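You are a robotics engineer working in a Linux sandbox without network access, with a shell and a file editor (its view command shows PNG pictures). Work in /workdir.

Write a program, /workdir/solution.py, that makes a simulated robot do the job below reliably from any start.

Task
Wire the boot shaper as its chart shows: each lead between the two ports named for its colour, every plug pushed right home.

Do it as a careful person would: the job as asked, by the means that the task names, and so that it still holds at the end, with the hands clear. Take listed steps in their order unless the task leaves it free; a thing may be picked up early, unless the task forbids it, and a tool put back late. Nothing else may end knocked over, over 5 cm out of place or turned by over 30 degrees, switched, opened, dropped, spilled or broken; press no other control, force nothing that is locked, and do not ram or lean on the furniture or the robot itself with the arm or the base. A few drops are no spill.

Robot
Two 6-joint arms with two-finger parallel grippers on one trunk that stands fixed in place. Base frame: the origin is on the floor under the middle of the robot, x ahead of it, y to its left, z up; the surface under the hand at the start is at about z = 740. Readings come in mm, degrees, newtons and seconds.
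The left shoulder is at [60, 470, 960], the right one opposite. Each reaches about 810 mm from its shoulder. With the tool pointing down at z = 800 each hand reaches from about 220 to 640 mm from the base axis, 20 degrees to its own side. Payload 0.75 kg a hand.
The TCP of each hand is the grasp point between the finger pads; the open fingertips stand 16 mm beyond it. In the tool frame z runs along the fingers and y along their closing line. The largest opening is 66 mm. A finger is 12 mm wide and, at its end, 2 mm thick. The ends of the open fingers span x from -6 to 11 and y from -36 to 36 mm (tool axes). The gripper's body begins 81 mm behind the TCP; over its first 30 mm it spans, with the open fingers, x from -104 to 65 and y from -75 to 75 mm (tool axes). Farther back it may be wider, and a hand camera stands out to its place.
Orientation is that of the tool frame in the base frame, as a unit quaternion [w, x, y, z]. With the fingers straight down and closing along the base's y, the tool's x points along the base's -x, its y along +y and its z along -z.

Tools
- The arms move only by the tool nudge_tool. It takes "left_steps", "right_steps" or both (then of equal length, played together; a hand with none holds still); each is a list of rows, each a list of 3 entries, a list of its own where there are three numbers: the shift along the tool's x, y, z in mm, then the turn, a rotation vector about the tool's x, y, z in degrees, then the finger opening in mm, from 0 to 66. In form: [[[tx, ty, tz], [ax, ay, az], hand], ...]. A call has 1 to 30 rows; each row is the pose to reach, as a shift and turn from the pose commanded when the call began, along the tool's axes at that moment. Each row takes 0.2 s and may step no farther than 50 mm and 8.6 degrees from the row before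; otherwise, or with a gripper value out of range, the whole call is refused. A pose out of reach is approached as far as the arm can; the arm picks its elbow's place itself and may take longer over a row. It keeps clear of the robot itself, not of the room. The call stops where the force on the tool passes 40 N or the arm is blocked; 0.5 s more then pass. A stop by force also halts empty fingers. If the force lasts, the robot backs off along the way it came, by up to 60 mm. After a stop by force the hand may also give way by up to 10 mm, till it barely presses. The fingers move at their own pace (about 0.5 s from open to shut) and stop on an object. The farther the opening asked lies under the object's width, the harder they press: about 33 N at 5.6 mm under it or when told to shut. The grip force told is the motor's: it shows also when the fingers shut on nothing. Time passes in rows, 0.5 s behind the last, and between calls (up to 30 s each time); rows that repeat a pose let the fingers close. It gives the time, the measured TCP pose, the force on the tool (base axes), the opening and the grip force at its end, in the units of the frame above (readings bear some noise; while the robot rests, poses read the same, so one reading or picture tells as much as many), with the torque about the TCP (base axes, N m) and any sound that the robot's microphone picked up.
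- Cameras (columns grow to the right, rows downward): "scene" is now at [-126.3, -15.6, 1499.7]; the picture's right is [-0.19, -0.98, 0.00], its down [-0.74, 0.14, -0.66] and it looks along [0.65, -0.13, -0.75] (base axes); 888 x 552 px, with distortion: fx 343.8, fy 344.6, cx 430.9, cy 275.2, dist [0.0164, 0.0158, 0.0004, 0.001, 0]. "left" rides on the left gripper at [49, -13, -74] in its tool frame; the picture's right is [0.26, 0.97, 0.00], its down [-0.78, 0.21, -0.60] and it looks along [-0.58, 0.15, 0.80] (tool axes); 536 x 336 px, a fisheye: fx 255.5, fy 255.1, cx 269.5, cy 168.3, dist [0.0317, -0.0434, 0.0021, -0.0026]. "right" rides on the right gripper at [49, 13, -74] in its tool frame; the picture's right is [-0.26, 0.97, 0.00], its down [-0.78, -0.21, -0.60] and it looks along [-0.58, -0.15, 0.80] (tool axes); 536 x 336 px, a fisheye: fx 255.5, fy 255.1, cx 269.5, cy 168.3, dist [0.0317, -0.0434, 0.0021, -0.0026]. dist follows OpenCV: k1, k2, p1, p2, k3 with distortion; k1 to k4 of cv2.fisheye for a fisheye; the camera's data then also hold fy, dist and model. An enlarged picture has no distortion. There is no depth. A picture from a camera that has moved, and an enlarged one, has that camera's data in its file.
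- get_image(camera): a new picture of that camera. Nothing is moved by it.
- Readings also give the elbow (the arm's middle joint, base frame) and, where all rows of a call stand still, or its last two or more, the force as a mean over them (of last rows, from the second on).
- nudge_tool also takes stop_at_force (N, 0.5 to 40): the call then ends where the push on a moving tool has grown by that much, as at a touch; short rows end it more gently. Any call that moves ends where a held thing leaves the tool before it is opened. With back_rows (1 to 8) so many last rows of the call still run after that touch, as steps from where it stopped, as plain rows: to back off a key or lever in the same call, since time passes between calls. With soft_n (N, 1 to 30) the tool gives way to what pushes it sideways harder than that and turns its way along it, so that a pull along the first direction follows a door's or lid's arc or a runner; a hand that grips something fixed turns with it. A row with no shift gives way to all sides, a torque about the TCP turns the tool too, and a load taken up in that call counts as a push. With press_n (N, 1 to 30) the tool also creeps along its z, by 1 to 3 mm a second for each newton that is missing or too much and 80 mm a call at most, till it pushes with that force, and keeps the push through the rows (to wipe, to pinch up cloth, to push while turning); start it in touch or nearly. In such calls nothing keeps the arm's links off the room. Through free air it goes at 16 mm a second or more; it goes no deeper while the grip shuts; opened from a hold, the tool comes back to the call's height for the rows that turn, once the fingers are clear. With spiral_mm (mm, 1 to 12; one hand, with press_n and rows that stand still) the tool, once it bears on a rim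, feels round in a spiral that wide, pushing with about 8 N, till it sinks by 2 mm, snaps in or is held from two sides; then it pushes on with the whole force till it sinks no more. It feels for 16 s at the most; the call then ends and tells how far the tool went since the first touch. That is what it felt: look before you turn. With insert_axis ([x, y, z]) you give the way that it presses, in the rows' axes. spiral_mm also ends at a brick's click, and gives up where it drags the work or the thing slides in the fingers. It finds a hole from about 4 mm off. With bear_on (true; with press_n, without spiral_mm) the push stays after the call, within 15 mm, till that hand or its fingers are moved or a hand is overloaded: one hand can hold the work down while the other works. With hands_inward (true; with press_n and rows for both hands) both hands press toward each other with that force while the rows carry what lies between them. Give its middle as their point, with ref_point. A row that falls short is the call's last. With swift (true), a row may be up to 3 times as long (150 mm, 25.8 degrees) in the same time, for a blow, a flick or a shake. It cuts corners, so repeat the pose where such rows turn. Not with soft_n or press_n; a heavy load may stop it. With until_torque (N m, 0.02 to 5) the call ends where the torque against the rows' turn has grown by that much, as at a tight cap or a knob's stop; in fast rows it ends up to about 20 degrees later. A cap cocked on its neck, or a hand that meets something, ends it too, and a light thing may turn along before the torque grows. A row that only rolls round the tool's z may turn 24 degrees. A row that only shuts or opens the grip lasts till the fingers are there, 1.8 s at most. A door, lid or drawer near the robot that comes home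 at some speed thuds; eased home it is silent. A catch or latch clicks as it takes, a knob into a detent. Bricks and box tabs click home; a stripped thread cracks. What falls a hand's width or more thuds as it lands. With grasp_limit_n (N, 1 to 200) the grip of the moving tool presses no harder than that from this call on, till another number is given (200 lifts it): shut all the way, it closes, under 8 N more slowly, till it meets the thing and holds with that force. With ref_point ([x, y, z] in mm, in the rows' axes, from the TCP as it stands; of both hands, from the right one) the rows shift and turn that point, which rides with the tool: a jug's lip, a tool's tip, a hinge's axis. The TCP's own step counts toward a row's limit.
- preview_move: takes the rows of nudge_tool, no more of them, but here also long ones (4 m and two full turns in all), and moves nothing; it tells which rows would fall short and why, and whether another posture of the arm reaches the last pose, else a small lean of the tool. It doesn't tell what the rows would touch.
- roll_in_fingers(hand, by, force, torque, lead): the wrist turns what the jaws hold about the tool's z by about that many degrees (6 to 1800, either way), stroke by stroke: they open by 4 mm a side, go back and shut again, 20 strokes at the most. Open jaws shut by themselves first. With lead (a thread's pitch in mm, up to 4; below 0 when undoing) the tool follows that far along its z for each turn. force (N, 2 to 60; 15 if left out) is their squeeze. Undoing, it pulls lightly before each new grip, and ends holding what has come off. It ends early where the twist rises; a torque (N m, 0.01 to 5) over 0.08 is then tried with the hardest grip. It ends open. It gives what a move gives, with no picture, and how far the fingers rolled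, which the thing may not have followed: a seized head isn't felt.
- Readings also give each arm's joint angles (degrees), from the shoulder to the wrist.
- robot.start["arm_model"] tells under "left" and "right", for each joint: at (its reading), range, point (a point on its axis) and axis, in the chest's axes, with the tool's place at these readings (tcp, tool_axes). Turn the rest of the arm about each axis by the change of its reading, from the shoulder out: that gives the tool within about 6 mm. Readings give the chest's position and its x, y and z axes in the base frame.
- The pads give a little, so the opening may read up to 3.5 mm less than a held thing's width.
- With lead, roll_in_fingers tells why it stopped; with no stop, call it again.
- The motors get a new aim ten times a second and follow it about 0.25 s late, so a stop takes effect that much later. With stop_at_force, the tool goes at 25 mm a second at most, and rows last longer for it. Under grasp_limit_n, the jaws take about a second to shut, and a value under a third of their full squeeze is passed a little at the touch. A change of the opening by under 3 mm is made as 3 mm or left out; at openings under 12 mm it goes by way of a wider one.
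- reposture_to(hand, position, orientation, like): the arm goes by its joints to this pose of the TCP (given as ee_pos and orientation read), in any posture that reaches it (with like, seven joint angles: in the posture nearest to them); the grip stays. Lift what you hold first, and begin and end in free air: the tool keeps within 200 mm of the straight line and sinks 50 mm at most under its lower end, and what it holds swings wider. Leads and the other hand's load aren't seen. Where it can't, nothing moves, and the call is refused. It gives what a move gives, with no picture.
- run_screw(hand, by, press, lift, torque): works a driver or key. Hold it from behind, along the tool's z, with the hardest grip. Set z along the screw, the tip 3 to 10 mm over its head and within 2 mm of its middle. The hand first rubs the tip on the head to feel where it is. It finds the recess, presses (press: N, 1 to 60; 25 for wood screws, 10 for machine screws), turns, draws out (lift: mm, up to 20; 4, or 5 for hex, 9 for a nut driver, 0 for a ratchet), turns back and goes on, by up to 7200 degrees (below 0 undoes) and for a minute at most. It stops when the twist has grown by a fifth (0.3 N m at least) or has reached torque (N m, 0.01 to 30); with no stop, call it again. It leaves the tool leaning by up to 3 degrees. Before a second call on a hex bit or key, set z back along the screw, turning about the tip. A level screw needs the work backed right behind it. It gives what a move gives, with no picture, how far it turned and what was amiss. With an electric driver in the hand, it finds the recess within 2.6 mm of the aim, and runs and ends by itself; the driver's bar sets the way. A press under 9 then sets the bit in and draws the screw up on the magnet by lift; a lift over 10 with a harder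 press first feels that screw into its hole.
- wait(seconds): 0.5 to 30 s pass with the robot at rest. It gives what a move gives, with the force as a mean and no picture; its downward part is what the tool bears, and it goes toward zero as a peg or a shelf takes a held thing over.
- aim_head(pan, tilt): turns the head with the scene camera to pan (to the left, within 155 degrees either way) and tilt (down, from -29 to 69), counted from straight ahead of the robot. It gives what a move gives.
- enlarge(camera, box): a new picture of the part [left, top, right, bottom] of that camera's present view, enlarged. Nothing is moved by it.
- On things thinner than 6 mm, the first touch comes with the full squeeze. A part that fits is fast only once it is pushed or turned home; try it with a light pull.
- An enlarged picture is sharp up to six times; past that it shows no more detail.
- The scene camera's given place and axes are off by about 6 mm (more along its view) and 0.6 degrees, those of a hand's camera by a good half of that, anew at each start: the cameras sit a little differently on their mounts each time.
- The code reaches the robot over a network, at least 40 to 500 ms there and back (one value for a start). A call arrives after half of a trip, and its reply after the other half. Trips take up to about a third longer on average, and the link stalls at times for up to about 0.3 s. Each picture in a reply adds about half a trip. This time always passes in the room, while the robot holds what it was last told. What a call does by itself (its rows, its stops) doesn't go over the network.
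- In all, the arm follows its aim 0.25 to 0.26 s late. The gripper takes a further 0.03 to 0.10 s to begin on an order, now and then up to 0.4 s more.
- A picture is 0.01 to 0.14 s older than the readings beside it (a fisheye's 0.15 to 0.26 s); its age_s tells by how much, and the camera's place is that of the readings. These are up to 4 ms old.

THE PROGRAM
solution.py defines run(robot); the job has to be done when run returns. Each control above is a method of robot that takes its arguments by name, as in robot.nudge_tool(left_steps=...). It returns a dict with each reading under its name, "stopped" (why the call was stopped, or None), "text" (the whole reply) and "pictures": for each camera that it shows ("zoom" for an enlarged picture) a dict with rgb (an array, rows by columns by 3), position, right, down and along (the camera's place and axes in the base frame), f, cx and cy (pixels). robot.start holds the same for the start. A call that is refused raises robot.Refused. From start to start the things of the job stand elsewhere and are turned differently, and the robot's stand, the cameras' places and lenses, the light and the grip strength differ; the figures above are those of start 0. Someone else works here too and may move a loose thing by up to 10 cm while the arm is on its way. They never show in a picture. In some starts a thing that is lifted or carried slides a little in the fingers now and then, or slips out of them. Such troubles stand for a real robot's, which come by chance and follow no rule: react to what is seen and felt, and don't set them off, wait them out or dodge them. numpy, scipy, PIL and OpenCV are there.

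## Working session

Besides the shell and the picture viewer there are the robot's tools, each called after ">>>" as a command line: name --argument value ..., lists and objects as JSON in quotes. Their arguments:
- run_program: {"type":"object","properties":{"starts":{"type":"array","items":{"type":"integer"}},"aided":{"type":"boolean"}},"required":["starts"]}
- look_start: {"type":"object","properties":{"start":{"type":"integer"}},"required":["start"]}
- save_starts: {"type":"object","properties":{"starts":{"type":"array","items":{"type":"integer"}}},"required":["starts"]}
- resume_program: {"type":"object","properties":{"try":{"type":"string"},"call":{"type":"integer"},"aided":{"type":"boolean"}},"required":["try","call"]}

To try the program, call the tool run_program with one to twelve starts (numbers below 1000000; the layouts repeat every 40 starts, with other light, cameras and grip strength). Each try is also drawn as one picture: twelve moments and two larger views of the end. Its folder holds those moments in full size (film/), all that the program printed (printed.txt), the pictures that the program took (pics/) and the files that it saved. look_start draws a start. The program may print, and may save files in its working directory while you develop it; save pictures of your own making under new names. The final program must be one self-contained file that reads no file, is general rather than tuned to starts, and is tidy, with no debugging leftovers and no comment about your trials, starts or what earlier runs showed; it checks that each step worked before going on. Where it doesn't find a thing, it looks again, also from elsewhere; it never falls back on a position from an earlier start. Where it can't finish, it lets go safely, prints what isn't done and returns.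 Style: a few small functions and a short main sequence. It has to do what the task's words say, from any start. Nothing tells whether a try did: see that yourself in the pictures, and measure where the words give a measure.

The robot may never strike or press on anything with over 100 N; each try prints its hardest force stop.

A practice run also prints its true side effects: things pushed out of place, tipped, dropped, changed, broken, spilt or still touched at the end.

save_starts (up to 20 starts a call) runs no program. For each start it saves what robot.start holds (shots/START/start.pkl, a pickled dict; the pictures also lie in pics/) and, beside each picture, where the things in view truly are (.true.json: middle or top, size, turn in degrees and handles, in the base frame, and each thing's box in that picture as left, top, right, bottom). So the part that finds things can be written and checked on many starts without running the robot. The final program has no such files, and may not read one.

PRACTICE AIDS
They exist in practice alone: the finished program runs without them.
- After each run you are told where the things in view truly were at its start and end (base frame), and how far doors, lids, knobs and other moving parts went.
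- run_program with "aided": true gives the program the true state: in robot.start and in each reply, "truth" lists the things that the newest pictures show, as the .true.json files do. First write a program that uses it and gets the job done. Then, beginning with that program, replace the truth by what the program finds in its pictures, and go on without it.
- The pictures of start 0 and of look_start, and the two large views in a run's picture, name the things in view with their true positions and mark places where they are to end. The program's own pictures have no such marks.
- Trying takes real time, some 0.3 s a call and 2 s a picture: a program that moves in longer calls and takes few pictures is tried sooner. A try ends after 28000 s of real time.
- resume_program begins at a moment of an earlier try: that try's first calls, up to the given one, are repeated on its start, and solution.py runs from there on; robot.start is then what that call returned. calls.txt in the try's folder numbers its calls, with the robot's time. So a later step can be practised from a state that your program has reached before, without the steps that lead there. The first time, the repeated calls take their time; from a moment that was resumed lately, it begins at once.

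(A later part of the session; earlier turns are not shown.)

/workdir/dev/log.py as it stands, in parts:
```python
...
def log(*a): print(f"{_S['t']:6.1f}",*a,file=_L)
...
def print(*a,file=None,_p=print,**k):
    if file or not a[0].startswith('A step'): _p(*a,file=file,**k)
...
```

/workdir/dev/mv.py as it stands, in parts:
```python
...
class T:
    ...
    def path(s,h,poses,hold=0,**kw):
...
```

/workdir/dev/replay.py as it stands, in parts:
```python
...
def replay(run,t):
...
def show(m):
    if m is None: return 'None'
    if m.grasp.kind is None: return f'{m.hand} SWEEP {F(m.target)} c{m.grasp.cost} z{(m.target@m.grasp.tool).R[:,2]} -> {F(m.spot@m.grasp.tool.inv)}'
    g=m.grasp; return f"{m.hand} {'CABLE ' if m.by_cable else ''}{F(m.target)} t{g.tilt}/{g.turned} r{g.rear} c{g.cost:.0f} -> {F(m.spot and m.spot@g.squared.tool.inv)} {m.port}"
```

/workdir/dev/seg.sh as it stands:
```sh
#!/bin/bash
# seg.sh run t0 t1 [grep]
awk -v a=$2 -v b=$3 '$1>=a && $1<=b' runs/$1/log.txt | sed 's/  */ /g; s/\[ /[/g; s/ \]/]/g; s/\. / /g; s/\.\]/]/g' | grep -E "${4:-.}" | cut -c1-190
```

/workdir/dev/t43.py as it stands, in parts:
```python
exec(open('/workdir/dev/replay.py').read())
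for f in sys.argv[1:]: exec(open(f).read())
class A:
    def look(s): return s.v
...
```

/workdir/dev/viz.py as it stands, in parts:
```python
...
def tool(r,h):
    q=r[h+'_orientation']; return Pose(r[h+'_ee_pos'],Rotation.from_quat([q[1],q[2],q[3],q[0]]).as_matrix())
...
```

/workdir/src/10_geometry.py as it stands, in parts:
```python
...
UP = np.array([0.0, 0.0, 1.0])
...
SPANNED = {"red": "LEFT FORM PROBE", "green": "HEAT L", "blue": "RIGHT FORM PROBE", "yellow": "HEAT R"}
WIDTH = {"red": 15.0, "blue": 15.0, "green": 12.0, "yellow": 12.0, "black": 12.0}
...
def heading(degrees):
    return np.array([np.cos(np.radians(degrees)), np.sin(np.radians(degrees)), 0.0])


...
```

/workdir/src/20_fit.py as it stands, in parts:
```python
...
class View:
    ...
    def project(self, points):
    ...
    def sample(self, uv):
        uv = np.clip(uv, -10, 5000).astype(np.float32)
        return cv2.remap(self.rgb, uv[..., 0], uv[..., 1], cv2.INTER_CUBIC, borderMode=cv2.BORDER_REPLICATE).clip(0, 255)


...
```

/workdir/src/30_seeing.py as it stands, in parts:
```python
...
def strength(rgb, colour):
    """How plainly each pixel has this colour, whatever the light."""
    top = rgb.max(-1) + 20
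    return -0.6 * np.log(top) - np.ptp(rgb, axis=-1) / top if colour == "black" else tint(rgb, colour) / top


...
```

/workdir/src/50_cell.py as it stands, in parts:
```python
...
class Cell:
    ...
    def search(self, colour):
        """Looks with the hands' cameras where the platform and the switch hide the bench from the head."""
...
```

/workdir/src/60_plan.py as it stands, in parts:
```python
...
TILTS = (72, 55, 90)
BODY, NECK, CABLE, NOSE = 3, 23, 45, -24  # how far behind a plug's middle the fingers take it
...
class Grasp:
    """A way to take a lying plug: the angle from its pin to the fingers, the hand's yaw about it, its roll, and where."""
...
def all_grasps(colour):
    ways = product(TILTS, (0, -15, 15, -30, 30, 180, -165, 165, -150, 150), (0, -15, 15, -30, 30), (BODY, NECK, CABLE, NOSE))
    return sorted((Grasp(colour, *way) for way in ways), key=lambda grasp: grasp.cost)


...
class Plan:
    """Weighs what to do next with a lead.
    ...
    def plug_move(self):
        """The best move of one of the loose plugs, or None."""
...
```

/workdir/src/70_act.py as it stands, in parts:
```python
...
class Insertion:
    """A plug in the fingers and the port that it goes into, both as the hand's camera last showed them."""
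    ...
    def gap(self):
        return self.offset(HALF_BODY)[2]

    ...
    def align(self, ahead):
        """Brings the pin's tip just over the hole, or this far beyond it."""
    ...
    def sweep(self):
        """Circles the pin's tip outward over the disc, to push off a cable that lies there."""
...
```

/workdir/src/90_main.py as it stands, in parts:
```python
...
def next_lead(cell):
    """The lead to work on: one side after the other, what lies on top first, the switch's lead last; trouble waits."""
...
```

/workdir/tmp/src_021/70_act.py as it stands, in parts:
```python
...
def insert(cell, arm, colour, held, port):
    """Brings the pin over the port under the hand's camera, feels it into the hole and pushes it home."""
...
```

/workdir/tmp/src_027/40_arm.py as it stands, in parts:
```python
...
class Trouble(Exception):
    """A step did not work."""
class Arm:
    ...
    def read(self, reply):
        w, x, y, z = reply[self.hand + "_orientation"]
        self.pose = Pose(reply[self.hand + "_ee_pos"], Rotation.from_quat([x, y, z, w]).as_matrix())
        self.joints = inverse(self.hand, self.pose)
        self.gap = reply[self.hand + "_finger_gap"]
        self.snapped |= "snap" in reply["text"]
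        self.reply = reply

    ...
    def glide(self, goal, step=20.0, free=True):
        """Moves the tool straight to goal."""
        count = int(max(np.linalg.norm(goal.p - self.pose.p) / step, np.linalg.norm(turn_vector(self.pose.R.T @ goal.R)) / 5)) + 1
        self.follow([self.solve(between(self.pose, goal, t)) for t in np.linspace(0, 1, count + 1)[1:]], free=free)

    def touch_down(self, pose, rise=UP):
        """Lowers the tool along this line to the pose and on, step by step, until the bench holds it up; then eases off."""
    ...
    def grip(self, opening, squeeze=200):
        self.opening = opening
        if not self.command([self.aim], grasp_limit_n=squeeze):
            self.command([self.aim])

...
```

View /workdir/tmp/a.png

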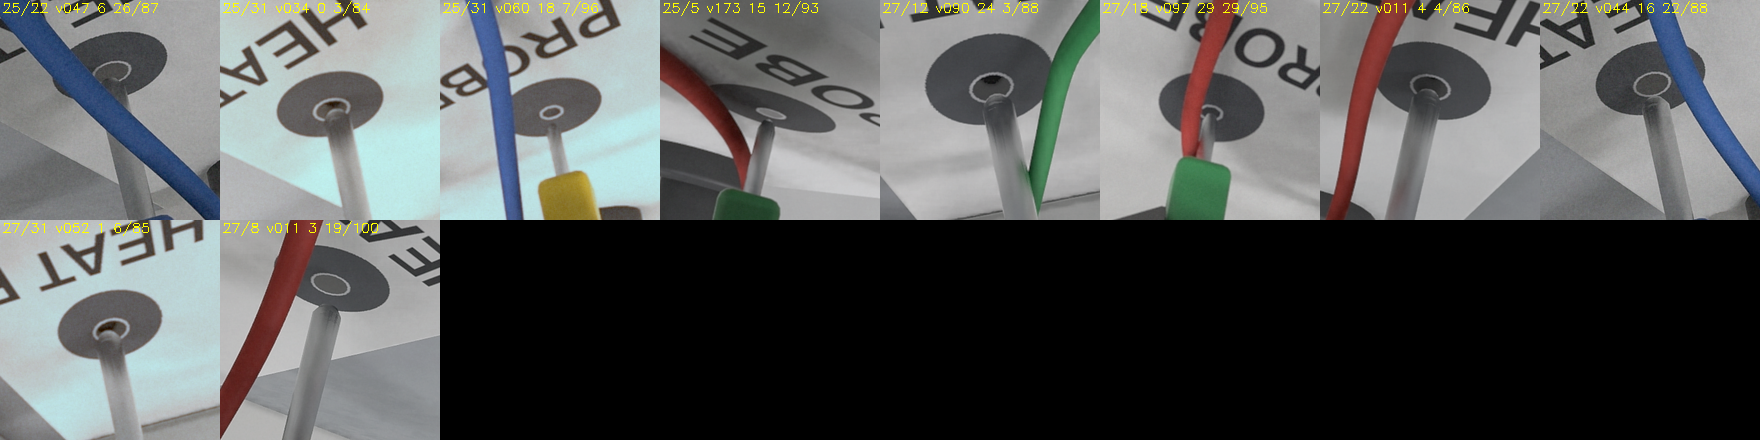

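```bash
cd /workdir && dev/seg.sh 029_start1 119 220 | grep -v conf | head -40; echo; dev/seg.sh 029_start1 360 440 "PLAN|sight|down|held|grip"; dev/seg.sh 029_start1 922 1000 "PLAN|sight|down|held|grip";  dev/seg.sh 029_start3 81 160 "PLAN|sight|down|held|grip"
```

```text
 119.4 SURVEY v016 green (352,-95,746 y90 p0) (370,-376,746 y-84 p0) | true [355, -84, 746]t90 [374, -366, 746]t89
 119.4 PLAN left (352,-95,746 y90 p0) t90/0 c119 -> (412,212,747 y26 p10) PROBE L
 134.8 sight v017 (348,-97,748 y92 p1) d [-4.3 -2.2 1.5] [99 94 97]
 138.1 sight v018 (348,-94,749 y92 p2) d [0.3 2.9 1.7] [99 97 96]
 147.4 down [344.7 -102.4 763.6] err [2.1 -3.6 -0.5] F [-2.7, 0.0, 8.6] dt 6.3 g 30.6
 149.1 grip 18 200 -> 17.7 0.7 [344.1 -102.3 762.5]
 153.5 down [343.8 -98.5 763.2] err [1.2 0.3 -0.9] F [6.4, -20.5, -5.9] dt 4.4 g 17.7
 155.2 grip 0 200 -> 0.0 26.1 [344.4 -98.9 766.4]
 155.2 RECOVER Trouble('the fingers closed to 0.0 mm')
 157.1 grip 25 200 -> 25.2 0.0 [343.5 -97.9 764.9]
 159.5 TROUBLE Trouble('the fingers closed to 0.0 mm')
 169.4 SURVEY v019 green (375,-84,746 y78 p0) (368,-376,746 y-84 p0) | true [380, -74, 746]t90 [374, -366, 746]t89
 169.4 PLAN left (375,-84,746 y78 p0) t90/0 c119 -> (410,213,747 y26 p10) PROBE L
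 184.3 sight v020 (370,-84,753 y79 p3) d [-4.3 -0.5 6.6] [99 98 98]
 187.7 sight v021 (373,-84,750 y76 p1) d [2.3 0.2 -2.6] [99 98 95]
 195.5 down [367.6 -88 765] err [1.1 -0.7 0.1] F [-3.5, 3.6, 6.2] dt 4.7 g 30.3
 197.2 grip 18 200 -> 18.0 0.0 [367 -88 764.1]
 201.6 down [367.9 -90 766.8] err [1.4 -2.7 1.9] F [5.5, -13.8, -6.0] dt 4.4 g 18.0
 203.2 grip 0 200 -> 0.0 25.7 [367.6 -90.2 770.2]
 203.2 RECOVER Trouble('the fingers closed to 0.0 mm')
 205.0 grip 25 200 -> 25.2 0.1 [367.7 -90.1 770.5]
 207.3 TROUBLE Trouble('the fingers closed to 0.0 mm')
 217.0 SURVEY v022 green (366,-376,746 y-84 p0) (384,-87,746 y66 p0) | true [391, -76, 746]t90 [374, -366, 746]t89
 217.0 PLAN left (384,-87,746 y66 p0) t72/180 c22 -> (407,272,746 y86 p0) 

 360.1 PLAN left (525,186,748 y-168 p0) t90/0 c26 -> (385,182,748 y-128 p10) LEFT FORM HEAT
 369.9 sight v039 (530,187,744 y-169 p-7) d [4.5 1 -3.5] [100 93 100]
 373.3 sight v040 (528,189,746 y-167 p-2) d [-1.9 1.8 2.2] [100 89 99]
 381.4 down [536 188.4 760] err [2.2 -0.4 2.7] F [-3.8, 2.4, 4.7] dt 4.8 g 38.1
 383.1 grip 0 200 -> 11.2 32.8 [532.5 187.4 760]
 395.1 grip 0 4 -> 9.5 0.1 [407.3 208.9 774.4]
 402.1 down [397.1 188.8 757] err [2.2 -5.3 1.8] F [2.9, 0.6, 11.3] dt 7.0 g 5.8
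 403.6 grip 0 200 -> 4.8 32.6 [396.5 188.8 757.1]
 405.4 held v041 False pad [-25.1 2.8 15.1] tilt 51 rot [1 4 -5] [100 100 99] gap 4.8
 413.9 grip 0 4 -> 5.4 5.7 [407 206.1 773.1]
 419.2 down [396.7 194.3 756.7] err [1.8 0.2 1.5] F [-2.8, 2.9, 8.5] dt 5.3 g 5.4
 420.7 grip 0 200 -> 4.8 33.3 [396.5 194.3 756.8]
 422.6 held v042 False pad [-26 2.2 11.3] tilt 46 rot [0 9 -4] [100 100 99] gap 4.8
 429.3 grip 0 4 -> 5.4 5.4 [404 205.2 772.6]
 438.6 down [391.9 185.2 750.9] err [-0.3 -6.2 -4.3] F [-2.5, 4.8, 12.0] dt 9.3 g 7.1
 922.1 PLAN right (507,-191,746 y-156 p-0) t90/0 c13 -> (410,-84,747 y118 p10) PROBE R
 931.1 sight v110 (512,-183,757 y-159 p-3) d [4.6 7.6 10.7] [99 68 52]
 934.5 sight v111 (509,-182,761 y-152 p-46) d [-2.7 1 4.3] [100 78 97]
 948.3 down [514.4 -179.2 755.5] err [-0.3 1.2 -18] F [-0.3, 0.3, 10.7] dt 10.9 g 28.2
 950.0 grip 0 200 -> 13.3 32.9 [515.2 -180.1 755.5]
 962.0 grip 0 4 -> 13.9 4.9 [425.9 -102.2 772.9]
 969.0 down [416.1 -79.1 749.9] err [-1.4 7.7 -5.3] F [-0.9, 2.8, 2.1] dt 7.0 g 13.9
 970.5 grip 0 200 -> 13.3 33.2 [416 -79.6 749.9]
 972.3 held v112 False pad [7.2 -0.6 -10.7] tilt 44 rot [0 11 2] [94 100 100] gap 13.3
 980.8 grip 0 4 -> 13.9 5.7 [426.6 -102.4 774.4]
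 987.6 down [416.2 -79.7 749.7] err [-1.3 7.1 -5.5] F [-3.9, -0.1, 4.0] dt 6.8 g 13.9
 989.1 grip 0 200 -> 13.3 32.9 [416.1 -79.8 749.6]
 991.0 held v113 False pad [7.2 -0.8 -11.1] tilt 44 rot [0 11 2] [95 100 100] gap 13.3
 998.2 grip 0 4 -> 13.9 5.0 [424.7 -110.8 773.7]
 88.5 sight v015 (426,272,750 y120 p-22) d [-10.6 -3.7 2.7] [100 100 98]
 91.3 sight v016 (428,273,752 y118 p-15) d [2.7 1.6 1.4] [100 98 99]
 100.3 down [433.4 267.4 756.1] err [2.5 -0.6 -6.5] F [-8.3, 3.8, 12.8] dt 6.4 g 28.5
 101.8 grip 0 200 -> 13.9 33.0 [432.1 266 755.9]
 110.2 grip 0 4 -> 14.6 6.1 [385.4 229.9 772.5]
 114.8 down [379.6 248.6 757] err [0.2 0.1 1.8] F [-4.9, 3.4, -3.9] dt 4.6 g 14.6
 116.0 grip 0 200 -> 13.9 32.5 [380.3 248.5 758.8]
 117.7 held v017 False pad [-3.4 -0.7 -6.2] tilt 73 rot [-2 -18 -1] [100 99 99] gap 13.9
 124.8 grip 0 4 -> 14.6 6.3 [385.8 230.6 772.8]
 129.3 down [378.9 249 757.8] err [-0.5 0.5 2.6] F [-3.6, 3.5, -2.6] dt 4.5 g 14.6
 130.6 grip 0 200 -> 13.9 32.7 [379.1 248.8 758.1]
 132.3 held v018 False pad [-3.2 -0.9 -5.6] tilt 73 rot [-3 -18 -1] [100 99 99] gap 13.9
 137.9 grip 0 4 -> 14.6 5.6 [394.1 232.2 772.5]
 142.5 down [388.2 249.8 757.3] err [0.9 -0.8 2.1] F [-5.0, 3.4, -2.5] dt 4.6 g 14.6
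 143.9 grip 28 200 -> 27.6 0.1 [388.4 249.7 757.6]
 152.6 PLAN left (385,258,748 y114 p0) t55/0 c0 -> LEFT FORM HEAT
```

```bash
cd /workdir && cat > dev/t46.py <<'EOF'
import glob,re,collections
C=collections.defaultdict(lambda:[0,0,0])
for d in sorted(glob.glob('runs/02[5-7]_*')):
    cur=None
    for l in open(d+'/log.txt'):
        p=l.split()
        if len(p)<2: continue
        if p[1]=='SURVEY': col=p[3]
        if p[1]=='PLAN':
            m=re.search(r't(\d+)/(\d+)(r-?\d+)? c(\d+)',l); cur=[('CABLE' in l),m.group(3) or '',int(m.group(4))]
        if p[1]=='adjusted' and cur: cur[2]=int(p[2][1:])
        if p[1]=='grip' and cur and p[2]=='0':
            g=float(p[5]); w=15 if col in('red','blue') else 12
            C[tuple(cur)][0 if w-2<g<w*1.2 else 1 if g>2 else 2]+=1; cur=None
for k in sorted(C): print(k,C[k])
EOF
python dev/t46.py
```

```text
(False, '', 0) [118, 2, 3]
(False, '', 13) [29, 1, 0]
(False, '', 22) [11, 0, 1]
(False, '', 26) [35, 2, 2]
(False, '', 36) [10, 0, 0]
(False, '', 45) [10, 0, 0]
(False, '', 49) [10, 3, 0]
(False, '', 58) [1, 1, 2]
(False, '', 71) [1, 0, 2]
(False, 'r-24', 40) [0, 1, 0]
(False, 'r-24', 63) [0, 0, 1]
(False, 'r-24', 67) [0, 1, 0]
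(False, 'r-24', 75) [0, 1, 0]
(False, 'r23', 30) [1, 0, 0]
(False, 'r23', 43) [0, 1, 0]
(False, 'r23', 75) [0, 1, 0]
(False, 'r45', 99) [0, 1, 0]
(False, 'r45', 134) [0, 1, 1]
(True, '', 0) [0, 4, 2]
```

```bash
cd /workdir && python - <<'EOF'
import sys; sys.path.insert(0,'dev'); from ed import sub
sub('60','''        self.colour, self.tilt, self.roll, self.rear, self.turned = colour, tilt, roll, rear, 180 * (abs(yaw) > 90)
''','''        self.colour, self.tilt, self.rear, self.turned = colour, tilt, rear, 180 * (abs(yaw) > 90)
''')
sub('60','self.cost = (50 + 2 * abs(roll)) * skew + roll ** 2 / 10 +','self.cost = (50 + 2 * abs(roll)) * skew + 1.5 * abs(roll) +')
sub('70','''    if grasp.roll:
        arm.grip(WIDTH[grasp.colour] + 6)
        arm.touch_down(seen @ grasp.tool)
''','')
sub('60','''    ways = product(TILTS, (0, -15, 15, -30, 30, 180, -165, 165, -150, 150), (0, -15, 15, -30, 30), (BODY, NECK, CABLE, NOSE))
    return sorted((Grasp(colour, *way) for way in ways), key=lambda grasp: grasp.cost)
''','''    slants = [*product((0, -15, 15, -30, 30), (0, -15, 15)), (0, -30), (0, 30)]
    ways = product(TILTS, (0, 180), slants, (BODY, NECK, CABLE, NOSE))
    grasps = [Grasp(colour, tilt, turned + yaw, roll, rear) for tilt, turned, (yaw, roll), rear in ways]
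    return sorted(grasps, key=lambda grasp: grasp.cost)
''')
sub('70','self.arm.snapped = self.gap() < 2.5','self.arm.snapped = self.gap() < 6')
sub('70','''        """Whether the plug stays home under a light pull. One that pinches a cable snaps, but does not hold."""''','''        """Whether the plug stays home under a light pull; one that is askew or pinches a cable may snap and not hold."""''')
sub('70','''            raise Trouble("the plug or the port is not to be seen")
''','''            raise Trouble("the plug or the port is not to be seen")
        return view

    def crossed(self, view):
        """Whether the picture shows another lead's cable on the disc."""
        rgb = view.sample(view.project(self.disc([[r * heading(a) + 2 * UP for a in range(0, 360, 10)] for r in (5, 8, 11)])))
        return any((strength(rgb, colour) > 0.15).sum() > 10 for colour in SPANNED if colour != self.colour)
''')
sub('70','''-10 * heading(self.azimuth)))
        self.look(1.5)
''','''-10 * heading(self.azimuth)))
        if self.crossed(self.look(1.5)):
            self.sweep()
''')
sub('70','''        self.arm.glide(self.tool(self.pin + 8), step=5, free=False)
        self.look(2)
        self.align(0)
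''','''        if self.gap() < self.pin:
            self.arm.glide(self.tool(self.pin + 8), step=5, free=False)
            self.look(2)
        self.align(0)
''')
EOF
./build.sh log; python - <<'EOF'
exec(open('/workdir/dev/replay.py').read())
exec(open('/workdir/src/90_main.py').read())
c,col=replay('029_start1',119.4); print(len(all_grasps('red')),[ (g.turned) for g in all_grasps('red')[:6]],next_lead(c),show(Plan(c,col).plug_move()))
I=Insertion(c,c.arms['left'],'red','HEAT L'); print(I.crossed(c.view))
EOF
```

```text
1580 solution.py
408 [0, 180, 0, 180, 0, 180] green left (352,-95,746 y90) t72/180 r3 c64 -> (411,272,746 y86) None
False
```

>>> run_program --starts '[11,13,14,15,16,17,19,20,21,23,24,25]' --aided true

```text
start 11: the program ran to its end; ended at 1204 s after 551 calls; force stops 4, the hardest at 40 N; side effects: none; picture: runs/030_start11/film.png
truly, at the start (base frame, mm): red lead middle [530.0, 378.0, 755.0]; red plug middle [551.0, 544.0, 747.0], turned 163.0 degrees; red plug middle [486.0, 255.0, 747.0], turned 17.0 degrees; green lead middle [457.0, -228.0, 743.0]; green plug middle [470.0, -81.0, 746.0], turned 27.0 degrees; green plug middle [358.0, -338.0, 746.0], turned -122.0 degrees; black lead middle [456.0, 293.0, 743.0]; black plug middle [462.0, 444.0, 746.0], turned -36.0 degrees; black plug middle [363.0, 182.0, 746.0], turned 175.0 degrees; yellow lead middle [343.0, -271.0, 743.0]; yellow plug middle [287.0, -136.0, 746.0], turned 2.0 degrees; yellow plug middle [308.0, -416.0, 746.0], turned -175.0 degrees; blue lead middle [430.0, -167.0, 746.0]; blue plug middle [521.0, -42.0, 747.0], turned -151.0 degrees; blue plug middle [420.0, -320.0, 747.0], turned -10.0 degrees
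truly, at the end (base frame, mm): red lead middle [581.0, 280.0, 822.0]; red plug middle [582.0, 162.0, 789.0], turned -2.0 degrees; red plug middle [579.0, 340.0, 793.0], turned -71.0 degrees; green lead middle [623.0, 192.0, 862.0]; green plug middle [579.0, 284.0, 798.0], turned -1.0 degrees; green plug middle [582.0, 106.0, 798.0], turned 172.0 degrees; black lead middle [449.0, 300.0, 743.0]; black plug middle [459.0, 454.0, 746.0], turned 132.0 degrees; black plug middle [363.0, 182.0, 746.0], turned 179.0 degrees; yellow lead middle [614.0, -86.0, 864.0]; yellow plug middle [582.0, -6.0, 797.0], turned 23.0 degrees; yellow plug middle [579.0, -184.0, 798.0], turned -175.0 degrees; blue lead middle [583.0, -169.0, 841.0]; blue plug middle [582.0, -62.0, 789.0], turned 13.0 degrees; blue plug middle [579.0, -240.0, 789.0], turned 175.0 degrees; spares box lid flap middle [472.0, -627.0, 741.0], turned to 0.0 degrees (shut 90.0, open 0.0)
truly, parts that move: spares box lid flap turns from 90 (shut) to 0 (open) degrees: 0 at the start, 0 to 0 on the way, 0 at the end

start 13: the program ran to its end; ended at 2024 s after 1135 calls; force stops 1, the hardest at 40 N; side effects: none; picture: runs/030_start13/film.png
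truly, at the start (base frame, mm): red lead middle [371.0, 392.0, 745.0]; red plug middle [463.0, 516.0, 747.0], turned -178.0 degrees; red plug middle [364.0, 237.0, 747.0], turned -23.0 degrees; green lead middle [391.0, -97.0, 743.0]; green plug middle [385.0, 50.0, 746.0], turned -28.0 degrees; green plug middle [308.0, -219.0, 746.0], turned 175.0 degrees; black lead middle [301.0, 400.0, 743.0]; black plug middle [253.0, 541.0, 746.0], turned -15.0 degrees; black plug middle [248.0, 261.0, 746.0], turned -167.0 degrees; yellow lead middle [258.0, -198.0, 743.0]; yellow plug middle [193.0, -67.0, 746.0], turned 1.0 degrees; yellow plug middle [231.0, -344.0, 746.0], turned -163.0 degrees; blue lead middle [358.0, -256.0, 744.0]; blue plug middle [397.0, -106.0, 747.0], turned -163.0 degrees; blue plug middle [403.0, -402.0, 747.0], turned -2.0 degrees
truly, at the end (base frame, mm): red lead middle [457.0, 103.0, 789.0]; red plug middle [482.0, 212.0, 790.0], turned 1.0 degrees; red plug middle [412.0, -60.0, 747.0], turned -86.0 degrees; green lead middle [422.0, 201.0, 783.0]; green plug middle [329.0, 312.0, 746.0], turned -136.0 degrees; black lead middle [301.0, 400.0, 743.0]; black plug middle [253.0, 541.0, 746.0], turned 46.0 degrees; black plug middle [248.0, 261.0, 746.0], turned -170.0 degrees; yellow lead middle [502.0, -51.0, 876.0]; yellow plug middle [482.0, 43.0, 797.0], turned 22.0 degrees; yellow plug middle [479.0, -134.0, 801.0], turned -177.0 degrees; blue lead middle [475.0, -64.0, 838.0]; blue plug middle [479.0, -190.0, 789.0], turned 89.0 degrees; blue plug middle [482.0, -12.0, 789.0], turned -175.0 degrees; spares box lid flap middle [372.0, -577.0, 741.0], turned to 0.0 degrees (shut 90.0, open 0.0); spares box left lid wing middle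 [244.0, -677.0, 741.0], turned to 0.0 degrees (shut 90.0, open 0.0)
truly, parts that move: spares box lid flap turns from 90 (shut) to 0 (open) degrees: 0 at the start, 0 to 0 on the way, 0 at the end; spares box left lid wing turns from 90 (shut) to 0 (open) degrees: 0 at the start, 0 to 0 on the way, 0 at the end

start 14: the program ran to its end; ended at 908 s after 476 calls; force stops 5, the hardest at 40 N; side effects: none; picture: runs/030_start14/film.png
truly, at the start (base frame, mm): red lead middle [383.0, 346.0, 743.0]; red plug middle [315.0, 486.0, 747.0], turned -52.0 degrees; red plug middle [352.0, 193.0, 747.0], turned -111.0 degrees; green lead middle [362.0, -251.0, 746.0]; green plug middle [334.0, -112.0, 746.0], turned 72.0 degrees; green plug middle [302.0, -390.0, 746.0], turned -175.0 degrees; black lead middle [328.0, 269.0, 743.0]; black plug middle [306.0, 402.0, 746.0], turned -22.0 degrees; black plug middle [256.0, 126.0, 746.0], turned 170.0 degrees; yellow lead middle [298.0, -268.0, 743.0]; yellow plug middle [256.0, -127.0, 746.0], turned -15.0 degrees; yellow plug middle [248.0, -407.0, 746.0], turned -174.0 degrees; blue lead middle [407.0, -191.0, 743.0]; blue plug middle [369.0, -40.0, 747.0], turned -63.0 degrees; blue plug middle [352.0, -336.0, 747.0], turned 83.0 degrees
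truly, at the end (base frame, mm): red lead middle [548.0, 236.0, 829.0]; red plug middle [532.0, 162.0, 790.0], turned -1.0 degrees; red plug middle [529.0, 340.0, 789.0], turned -62.0 degrees; green lead middle [503.0, 174.0, 826.0]; green plug middle [529.0, 284.0, 802.0], turned -171.0 degrees; green plug middle [532.0, 106.0, 798.0], turned -3.0 degrees; black lead middle [453.0, 85.0, 837.0]; black plug middle [344.0, 50.0, 797.0], turned -82.0 degrees; black plug middle [532.0, 50.0, 798.0], turned -178.0 degrees; yellow lead middle [519.0, -124.0, 830.0]; yellow plug middle [529.0, -184.0, 798.0], turned -1.0 degrees; yellow plug middle [532.0, -6.0, 797.0], turned -166.0 degrees; blue lead middle [515.0, -128.0, 816.0]; blue plug middle [529.0, -240.0, 789.0], turned 4.0 degrees; blue plug middle [532.0, -62.0, 790.0], turned -178.0 degrees; spares box lid flap middle [422.0, -627.0, 741.0], turned to 0.0 degrees (shut 90.0, open 0.0)
truly, parts that move: spares box lid flap turns from 90 (shut) to 0 (open) degrees: 0 at the start, 0 to 0 on the way, 0 at the end

start 15: the program ran to its end; ended at 846 s after 453 calls; force stops 1, the hardest at 40 N; side effects: none; picture: runs/030_start15/film.png
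truly, at the start (base frame, mm): red lead middle [341.0, 210.0, 743.0]; red plug middle [295.0, 359.0, 747.0], turned -65.0 degrees; red plug middle [287.0, 63.0, 747.0], turned -123.0 degrees; green lead middle [401.0, -237.0, 743.0]; green plug middle [362.0, -94.0, 746.0], turned -10.0 degrees; green plug middle [345.0, -374.0, 746.0], turned 175.0 degrees; black lead middle [492.0, 212.0, 743.0]; black plug middle [415.0, 339.0, 746.0], turned -4.0 degrees; black plug middle [470.0, 65.0, 746.0], turned -153.0 degrees; yellow lead middle [440.0, -296.0, 744.0]; yellow plug middle [335.0, -189.0, 746.0], turned 17.0 degrees; yellow plug middle [465.0, -444.0, 746.0], turned 30.0 degrees; blue lead middle [474.0, -264.0, 744.0]; blue plug middle [431.0, -114.0, 747.0], turned -130.0 degrees; blue plug middle [423.0, -409.0, 747.0], turned -155.0 degrees
truly, at the end (base frame, mm): red lead middle [566.0, 220.0, 832.0]; red plug middle [582.0, 162.0, 789.0], turned -3.0 degrees; red plug middle [579.0, 340.0, 789.0], turned -164.0 degrees; green lead middle [559.0, 172.0, 834.0]; green plug middle [582.0, 106.0, 797.0], turned -3.0 degrees; green plug middle [579.0, 284.0, 798.0], turned -179.0 degrees; black lead middle [506.0, 91.0, 851.0]; black plug middle [395.0, 50.0, 798.0], turned 2.0 degrees; black plug middle [582.0, 50.0, 798.0], turned 170.0 degrees; yellow lead middle [617.0, -87.0, 862.0]; yellow plug middle [582.0, -6.0, 797.0], turned 31.0 degrees; yellow plug middle [579.0, -184.0, 798.0], turned -177.0 degrees; blue lead middle [547.0, -160.0, 834.0]; blue plug middle [579.0, -240.0, 789.0], turned 179.0 degrees; blue plug middle [582.0, -62.0, 789.0], turned -168.0 degrees; spares box lid flap middle [472.0, -627.0, 741.0], turned to 0.0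 degrees (shut 90.0, open 0.0)
truly, parts that move: spares box lid flap turns from 90 (shut) to 0 (open) degrees: 0 at the start, 0 to 0 on the way, 0 at the end

start 16: the program ran to its end; ended at 877 s after 466 calls; force stops 1, the hardest at 40 N; side effects: none; picture: runs/030_start16/film.png
truly, at the start (base frame, mm): red lead middle [498.0, 355.0, 767.0]; red plug middle [515.0, 505.0, 747.0], turned 125.0 degrees; red plug middle [423.0, 224.0, 747.0], turned -153.0 degrees; green lead middle [341.0, -221.0, 743.0]; green plug middle [292.0, -82.0, 746.0], turned -13.0 degrees; green plug middle [297.0, -362.0, 746.0], turned -171.0 degrees; black lead middle [402.0, 418.0, 743.0]; black plug middle [346.0, 556.0, 746.0], turned -13.0 degrees; black plug middle [357.0, 277.0, 746.0], turned -162.0 degrees; yellow lead middle [303.0, -227.0, 743.0]; yellow plug middle [261.0, -85.0, 746.0], turned -16.0 degrees; yellow plug middle [253.0, -365.0, 746.0], turned -173.0 degrees; blue lead middle [442.0, -199.0, 743.0]; blue plug middle [387.0, -54.0, 747.0], turned -58.0 degrees; blue plug middle [404.0, -349.0, 747.0], turned -117.0 degrees
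truly, at the end (base frame, mm): red lead middle [535.0, 257.0, 859.0]; red plug middle [532.0, 162.0, 789.0], turned -6.0 degrees; red plug middle [529.0, 340.0, 789.0], turned -55.0 degrees; green lead middle [512.0, 170.0, 832.0]; green plug middle [532.0, 106.0, 797.0], turned -5.0 degrees; green plug middle [529.0, 284.0, 798.0], turned -177.0 degrees; black lead middle [431.0, 39.0, 824.0]; black plug middle [532.0, 50.0, 797.0], turned -5.0 degrees; black plug middle [344.0, 50.0, 800.0], turned 92.0 degrees; yellow lead middle [511.0, -70.0, 827.0]; yellow plug middle [529.0, -184.0, 797.0], turned 2.0 degrees; yellow plug middle [532.0, -6.0, 797.0], turned -157.0 degrees; blue lead middle [519.0, -168.0, 857.0]; blue plug middle [529.0, -240.0, 789.0], turned 179.0 degrees; blue plug middle [532.0, -62.0, 789.0], turned -176.0 degrees; spares box lid flap middle [422.0, -627.0, 741.0], turned to 0.0 degrees (shut 90.0, open 0.0)
truly, parts that move: spares box lid flap turns from 90 (shut) to 0 (open) degrees: 0 at the start, 0 to 0 on the way, 0 at the end

start 17: the program ran to its end; ended at 777 s after 421 calls; force stops 0; side effects: none; picture: runs/030_start17/film.png
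truly, at the start (base frame, mm): red lead middle [381.0, 372.0, 745.0]; red plug middle [481.0, 491.0, 747.0], turned 178.0 degrees; red plug middle [366.0, 219.0, 747.0], turned -29.0 degrees; green lead middle [341.0, -212.0, 743.0]; green plug middle [297.0, -71.0, 746.0], turned -15.0 degrees; green plug middle [293.0, -351.0, 746.0], turned -173.0 degrees; black lead middle [367.0, 396.0, 743.0]; black plug middle [342.0, 543.0, 746.0], turned -25.0 degrees; black plug middle [293.0, 268.0, 746.0], turned -174.0 degrees; yellow lead middle [299.0, -202.0, 743.0]; yellow plug middle [258.0, -60.0, 746.0], turned -17.0 degrees; yellow plug middle [247.0, -340.0, 746.0], turned -173.0 degrees; blue lead middle [415.0, -228.0, 743.0]; blue plug middle [370.0, -79.0, 747.0], turned -62.0 degrees; blue plug middle [366.0, -375.0, 747.0], turned -121.0 degrees
truly, at the end (base frame, mm): red lead middle [522.0, 232.0, 836.0]; red plug middle [532.0, 162.0, 790.0], turned 1.0 degrees; red plug middle [529.0, 340.0, 789.0], turned -166.0 degrees; green lead middle [511.0, 172.0, 851.0]; green plug middle [532.0, 106.0, 798.0], turned 2.0 degrees; green plug middle [529.0, 283.0, 802.0], turned -171.0 degrees; black lead middle [469.0, 56.0, 823.0]; black plug middle [532.0, 50.0, 797.0], turned 0.0 degrees; black plug middle [344.0, 50.0, 799.0], turned -86.0 degrees; yellow lead middle [568.0, -89.0, 863.0]; yellow plug middle [532.0, -6.0, 797.0], turned 11.0 degrees; yellow plug middle [529.0, -184.0, 798.0], turned -178.0 degrees; blue lead middle [504.0, -161.0, 864.0]; blue plug middle [529.0, -240.0, 789.0], turned 178.0 degrees; blue plug middle [532.0, -62.0, 789.0], turned -178.0 degrees; spares box lid flap middle [422.0, -627.0, 741.0], turned to 0.0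 degrees (shut 90.0, open 0.0)
truly, parts that move: spares box lid flap turns from 90 (shut) to 0 (open) degrees: 0 at the start, 0 to 0 on the way, 0 at the end

start 19: the program ran to its end; ended at 1104 s after 655 calls; force stops 3, the hardest at 40 N; side effects: none; picture: runs/030_start19/film.png
truly, at the start (base frame, mm): red lead middle [383.0, 200.0, 743.0]; red plug middle [339.0, 350.0, 747.0], turned -66.0 degrees; red plug middle [326.0, 54.0, 747.0], turned -124.0 degrees; green lead middle [380.0, -236.0, 743.0]; green plug middle [353.0, -102.0, 746.0], turned 5.0 degrees; green plug middle [390.0, -380.0, 746.0], turned -95.0 degrees; black lead middle [256.0, 309.0, 743.0]; black plug middle [230.0, 456.0, 746.0], turned -25.0 degrees; black plug middle [182.0, 180.0, 746.0], turned -175.0 degrees; yellow lead middle [242.0, -259.0, 743.0]; yellow plug middle [184.0, -123.0, 746.0], turned -10.0 degrees; yellow plug middle [206.0, -402.0, 746.0], turned -166.0 degrees; blue lead middle [388.0, -281.0, 743.0]; blue plug middle [400.0, -126.0, 747.0], turned -102.0 degrees; blue plug middle [289.0, -400.0, 747.0], turned -139.0 degrees
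truly, at the end (base frame, mm): red lead middle [492.0, 261.0, 829.0]; red plug middle [479.0, 340.0, 795.0], turned 12.0 degrees; red plug middle [482.0, 162.0, 793.0], turned -176.0 degrees; green lead middle [486.0, 181.0, 871.0]; green plug middle [479.0, 284.0, 798.0], turned 6.0 degrees; green plug middle [482.0, 106.0, 797.0], turned -145.0 degrees; black lead middle [406.0, 74.0, 809.0]; black plug middle [482.0, 50.0, 797.0], turned 7.0 degrees; black plug middle [294.0, 50.0, 798.0], turned -81.0 degrees; yellow lead middle [517.0, -90.0, 866.0]; yellow plug middle [482.0, -6.0, 798.0], turned 11.0 degrees; yellow plug middle [479.0, -184.0, 800.0], turned -180.0 degrees; blue lead middle [524.0, -154.0, 859.0]; blue plug middle [482.0, -62.0, 789.0], turned 0.0 degrees; blue plug middle [479.0, -240.0, 793.0], turned 177.0 degrees; spares box lid flap middle [372.0, -627.0, 741.0], turned to 0.0 degrees (shut 90.0, open 0.0)
truly, parts that move: spares box lid flap turns from 90 (shut) to 0 (open) degrees: 0 at the start, 0 to 0 on the way, 0 at the end; spares box left lid wing turns from 90 (shut) to 0 (open) degrees: 0 at the start, 0 to 0 on the way, 0 at the end; spares box lid turns from 90 (shut) to 0 (open) degrees: 0 at the start, 0 to 0 on the way, 0 at the end

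start 20: the program ran to its end; ended at 1079 s after 527 calls; force stops 0; side effects: none; picture: runs/030_start20/film.png
truly, at the start (base frame, mm): red lead middle [450.0, 263.0, 744.0]; red plug middle [376.0, 385.0, 747.0], turned -32.0 degrees; red plug middle [462.0, 102.0, 747.0], turned -73.0 degrees; green lead middle [331.0, -289.0, 743.0]; green plug middle [278.0, -151.0, 746.0], turned -11.0 degrees; green plug middle [290.0, -431.0, 746.0], turned -170.0 degrees; black lead middle [401.0, 185.0, 743.0]; black plug middle [297.0, 292.0, 746.0], turned 12.0 degrees; black plug middle [413.0, 37.0, 746.0], turned -143.0 degrees; yellow lead middle [270.0, -333.0, 743.0]; yellow plug middle [226.0, -192.0, 746.0], turned -16.0 degrees; yellow plug middle [221.0, -472.0, 746.0], turned -172.0 degrees; blue lead middle [500.0, -400.0, 743.0]; blue plug middle [438.0, -255.0, 747.0], turned -68.0 degrees; blue plug middle [501.0, -545.0, 747.0], turned -95.0 degrees
truly, at the end (base frame, mm): red lead middle [565.0, 170.0, 865.0]; red plug middle [529.0, 240.0, 790.0], turned 14.0 degrees; red plug middle [532.0, 62.0, 789.0], turned -177.0 degrees; green lead middle [517.0, 127.0, 821.0]; green plug middle [532.0, 6.0, 798.0], turned 25.0 degrees; green plug middle [529.0, 183.0, 800.0], turned 7.0 degrees; black lead middle [435.0, -43.0, 865.0]; black plug middle [532.0, -50.0, 797.0], turned -23.0 degrees; black plug middle [344.0, -50.0, 798.0], turned -77.0 degrees; yellow lead middle [544.0, -178.0, 833.0]; yellow plug middle [532.0, -106.0, 797.0], turned -2.0 degrees; yellow plug middle [529.0, -284.0, 798.0], turned 178.0 degrees; blue lead middle [501.0, -228.0, 826.0]; blue plug middle [529.0, -340.0, 789.0], turned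 -51.0 degrees; blue plug middle [534.0, -157.0, 792.0], turned -161.0 degrees; pressure stud middle [267.0, 631.0, 758.0], turned -90.0 degrees
truly, parts that move: spares box lid flap turns from 90 (shut) to 0 (open) degrees: 0 at the start, 0 to 0 on the way, 0 at the end

start 21: the program ran to its end; ended at 1357 s after 750 calls; force stops 0; side effects: none; picture: runs/030_start21/film.png
truly, at the start (base frame, mm): red lead middle [410.0, 291.0, 743.0]; red plug middle [431.0, 450.0, 747.0], turned -157.0 degrees; red plug middle [330.0, 172.0, 747.0], turned -155.0 degrees; green lead middle [316.0, -206.0, 743.0]; green plug middle [281.0, -63.0, 746.0], turned -19.0 degrees; green plug middle [258.0, -342.0, 746.0], turned -177.0 degrees; black lead middle [284.0, 434.0, 743.0]; black plug middle [216.0, 567.0, 746.0], turned -8.0 degrees; black plug middle [252.0, 289.0, 746.0], turned -157.0 degrees; yellow lead middle [239.0, -167.0, 743.0]; yellow plug middle [190.0, -28.0, 746.0], turned -14.0 degrees; yellow plug middle [196.0, -308.0, 746.0], turned -170.0 degrees; blue lead middle [410.0, -78.0, 743.0]; blue plug middle [362.0, 64.0, 747.0], turned -51.0 degrees; blue plug middle [384.0, -231.0, 747.0], turned -115.0 degrees
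truly, at the end (base frame, mm): red lead middle [488.0, 301.0, 860.0]; red plug middle [482.0, 212.0, 790.0], turned -3.0 degrees; red plug middle [479.0, 390.0, 795.0], turned 38.0 degrees; green lead middle [470.0, 221.0, 832.0]; green plug middle [482.0, 156.0, 797.0], turned -5.0 degrees; green plug middle [479.0, 334.0, 799.0], turned -163.0 degrees; black lead middle [409.0, 141.0, 832.0]; black plug middle [482.0, 100.0, 798.0], turned -2.0 degrees; black plug middle [294.0, 100.0, 798.0], turned 5.0 degrees; yellow lead middle [525.0, -43.0, 851.0]; yellow plug middle [482.0, 44.0, 797.0], turned 15.0 degrees; yellow plug middle [479.0, -134.0, 798.0], turned -180.0 degrees; blue lead middle [522.0, -93.0, 852.0]; blue plug middle [482.0, -12.0, 789.0], turned 7.0 degrees; blue plug middle [479.0, -190.0, 791.0], turned -179.0 degrees; spares box lid flap middle [372.0, -577.0, 741.0], turned to 0.0 degrees (shut 90.0, open 0.0)
truly, parts that move: spares box lid flap turns from 90 (shut) to 0 (open) degrees: 0 at the start, 0 to 0 on the way, 0 at the end; spares box left lid wing turns from 90 (shut) to 0 (open) degrees: 0 at the start, 0 to 0 on the way, 0 at the end

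start 23: the program ran to its end; ended at 1266 s after 588 calls; force stops 0; side effects: none; picture: runs/030_start23/film.png
truly, at the start (base frame, mm): red lead middle [476.0, 230.0, 756.0]; red plug middle [484.0, 360.0, 747.0], turned -2.0 degrees; red plug middle [470.0, 65.0, 747.0], turned 11.0 degrees; green lead middle [357.0, -212.0, 744.0]; green plug middle [320.0, -69.0, 746.0], turned -62.0 degrees; green plug middle [302.0, -349.0, 746.0], turned -20.0 degrees; black lead middle [335.0, 373.0, 743.0]; black plug middle [272.0, 508.0, 746.0], turned -10.0 degrees; black plug middle [297.0, 229.0, 746.0], turned -160.0 degrees; yellow lead middle [309.0, -154.0, 743.0]; yellow plug middle [258.0, -15.0, 746.0], turned -11.0 degrees; yellow plug middle [267.0, -295.0, 746.0], turned 178.0 degrees; blue lead middle [450.0, -232.0, 743.0]; blue plug middle [374.0, -98.0, 747.0], turned -40.0 degrees; blue plug middle [437.0, -387.0, 747.0], turned -118.0 degrees
truly, at the end (base frame, mm): red lead middle [546.0, 254.0, 852.0]; red plug middle [529.0, 340.0, 790.0], turned 94.0 degrees; red plug middle [532.0, 162.0, 790.0], turned 176.0 degrees; green lead middle [513.0, 175.0, 859.0]; green plug middle [532.0, 106.0, 798.0], turned -6.0 degrees; green plug middle [529.0, 284.0, 798.0], turned -175.0 degrees; black lead middle [465.0, 61.0, 816.0]; black plug middle [532.0, 50.0, 798.0], turned -4.0 degrees; black plug middle [344.0, 50.0, 798.0], turned -89.0 degrees; yellow lead middle [512.0, -120.0, 856.0]; yellow plug middle [529.0, -184.0, 799.0], turned -9.0 degrees; yellow plug middle [532.0, -6.0, 797.0], turned -173.0 degrees; blue lead middle [507.0, -160.0, 859.0]; blue plug middle [529.0, -240.0, 789.0], turned 178.0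 degrees; blue plug middle [532.0, -62.0, 789.0], turned 180.0 degrees; spares box lid flap middle [422.0, -627.0, 741.0], turned to 0.0 degrees (shut 90.0, open 0.0)
truly, parts that move: spares box lid flap turns from 90 (shut) to 0 (open) degrees: 0 at the start, 0 to 0 on the way, 0 at the end

start 24: the program ran to its end; ended at 1137 s after 586 calls; force stops 3, the hardest at 53 N; side effects: none; picture: runs/030_start24/film.png
truly, at the start (base frame, mm): red lead middle [451.0, 281.0, 743.0]; red plug middle [433.0, 444.0, 747.0], turned -64.0 degrees; red plug middle [382.0, 153.0, 747.0], turned -147.0 degrees; green lead middle [458.0, -219.0, 744.0]; green plug middle [446.0, -63.0, 746.0], turned 127.0 degrees; green plug middle [386.0, -336.0, 746.0], turned -179.0 degrees; black lead middle [326.0, 240.0, 743.0]; black plug middle [293.0, 386.0, 746.0], turned -23.0 degrees; black plug middle [259.0, 108.0, 746.0], turned -172.0 degrees; yellow lead middle [275.0, -291.0, 743.0]; yellow plug middle [221.0, -154.0, 746.0], turned -12.0 degrees; yellow plug middle [235.0, -434.0, 746.0], turned -168.0 degrees; blue lead middle [452.0, -359.0, 743.0]; blue plug middle [438.0, -218.0, 747.0], turned -102.0 degrees; blue plug middle [403.0, -511.0, 747.0], turned -108.0 degrees
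truly, at the end (base frame, mm): red lead middle [542.0, 168.0, 868.0]; red plug middle [532.0, 62.0, 789.0], turned -1.0 degrees; red plug middle [529.0, 240.0, 789.0], turned 4.0 degrees; green lead middle [536.0, 70.0, 837.0]; green plug middle [529.0, 184.0, 798.0], turned 7.0 degrees; green plug middle [532.0, 6.0, 797.0], turned -165.0 degrees; black lead middle [467.0, -37.0, 825.0]; black plug middle [532.0, -50.0, 798.0], turned -30.0 degrees; black plug middle [344.0, -50.0, 797.0], turned -83.0 degrees; yellow lead middle [527.0, -204.0, 822.0]; yellow plug middle [529.0, -284.0, 798.0], turned -3.0 degrees; yellow plug middle [532.0, -106.0, 798.0], turned 1.0 degrees; blue lead middle [523.0, -262.0, 876.0]; blue plug middle [529.0, -340.0, 790.0], turned -131.0 degrees; blue plug middle [532.0, -162.0, 789.0], turned -176.0 degrees; pressure stud middle [267.0, 631.0, 758.0], turned -90.0 degrees
truly, parts that move: spares box lid flap turns from 90 (shut) to 0 (open) degrees: 0 at the start, 0 to 0 on the way, 0 at the end

start 25: the program ran to its end; ended at 890 s after 433 calls; force stops 0; side effects: none; picture: runs/030_start25/film.png
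truly, at the start (base frame, mm): red lead middle [497.0, 315.0, 743.0]; red plug middle [474.0, 475.0, 747.0], turned -68.0 degrees; red plug middle [437.0, 182.0, 747.0], turned -144.0 degrees; green lead middle [400.0, -104.0, 745.0]; green plug middle [468.0, 24.0, 746.0], turned 158.0 degrees; green plug middle [414.0, -251.0, 746.0], turned -14.0 degrees; black lead middle [440.0, 390.0, 743.0]; black plug middle [424.0, 548.0, 746.0], turned -4.0 degrees; black plug middle [369.0, 273.0, 746.0], turned 179.0 degrees; yellow lead middle [362.0, -198.0, 743.0]; yellow plug middle [352.0, -51.0, 746.0], turned 60.0 degrees; yellow plug middle [283.0, -322.0, 746.0], turned 172.0 degrees; blue lead middle [532.0, -211.0, 769.0]; blue plug middle [513.0, -63.0, 747.0], turned -56.0 degrees; blue plug middle [523.0, -359.0, 747.0], turned -124.0 degrees
truly, at the end (base frame, mm): red lead middle [575.0, 252.0, 850.0]; red plug middle [582.0, 162.0, 789.0], turned -1.0 degrees; red plug middle [579.0, 340.0, 789.0], turned 8.0 degrees; green lead middle [548.0, 181.0, 835.0]; green plug middle [582.0, 106.0, 797.0], turned -4.0 degrees; green plug middle [579.0, 284.0, 798.0], turned 11.0 degrees; black lead middle [488.0, 8.0, 844.0]; black plug middle [582.0, 50.0, 797.0], turned -13.0 degrees; black plug middle [394.0, 50.0, 798.0], turned 96.0 degrees; yellow lead middle [625.0, -94.0, 852.0]; yellow plug middle [582.0, -6.0, 797.0], turned 18.0 degrees; yellow plug middle [579.0, -184.0, 797.0], turned 180.0 degrees; blue lead middle [606.0, -152.0, 849.0]; blue plug middle [579.0, -240.0, 790.0], turned -101.0 degrees; blue plug middle [582.0, -62.0, 789.0], turned -169.0 degrees; spares box lid flap middle [472.0, -627.0, 741.0], turned to 0.0 degrees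 (shut 90.0, open 0.0)
truly, parts that move: spares box lid flap turns from 90 (shut) to 0 (open) degrees: 0 at the start, 0 to 0 on the way, 0 at the end
```

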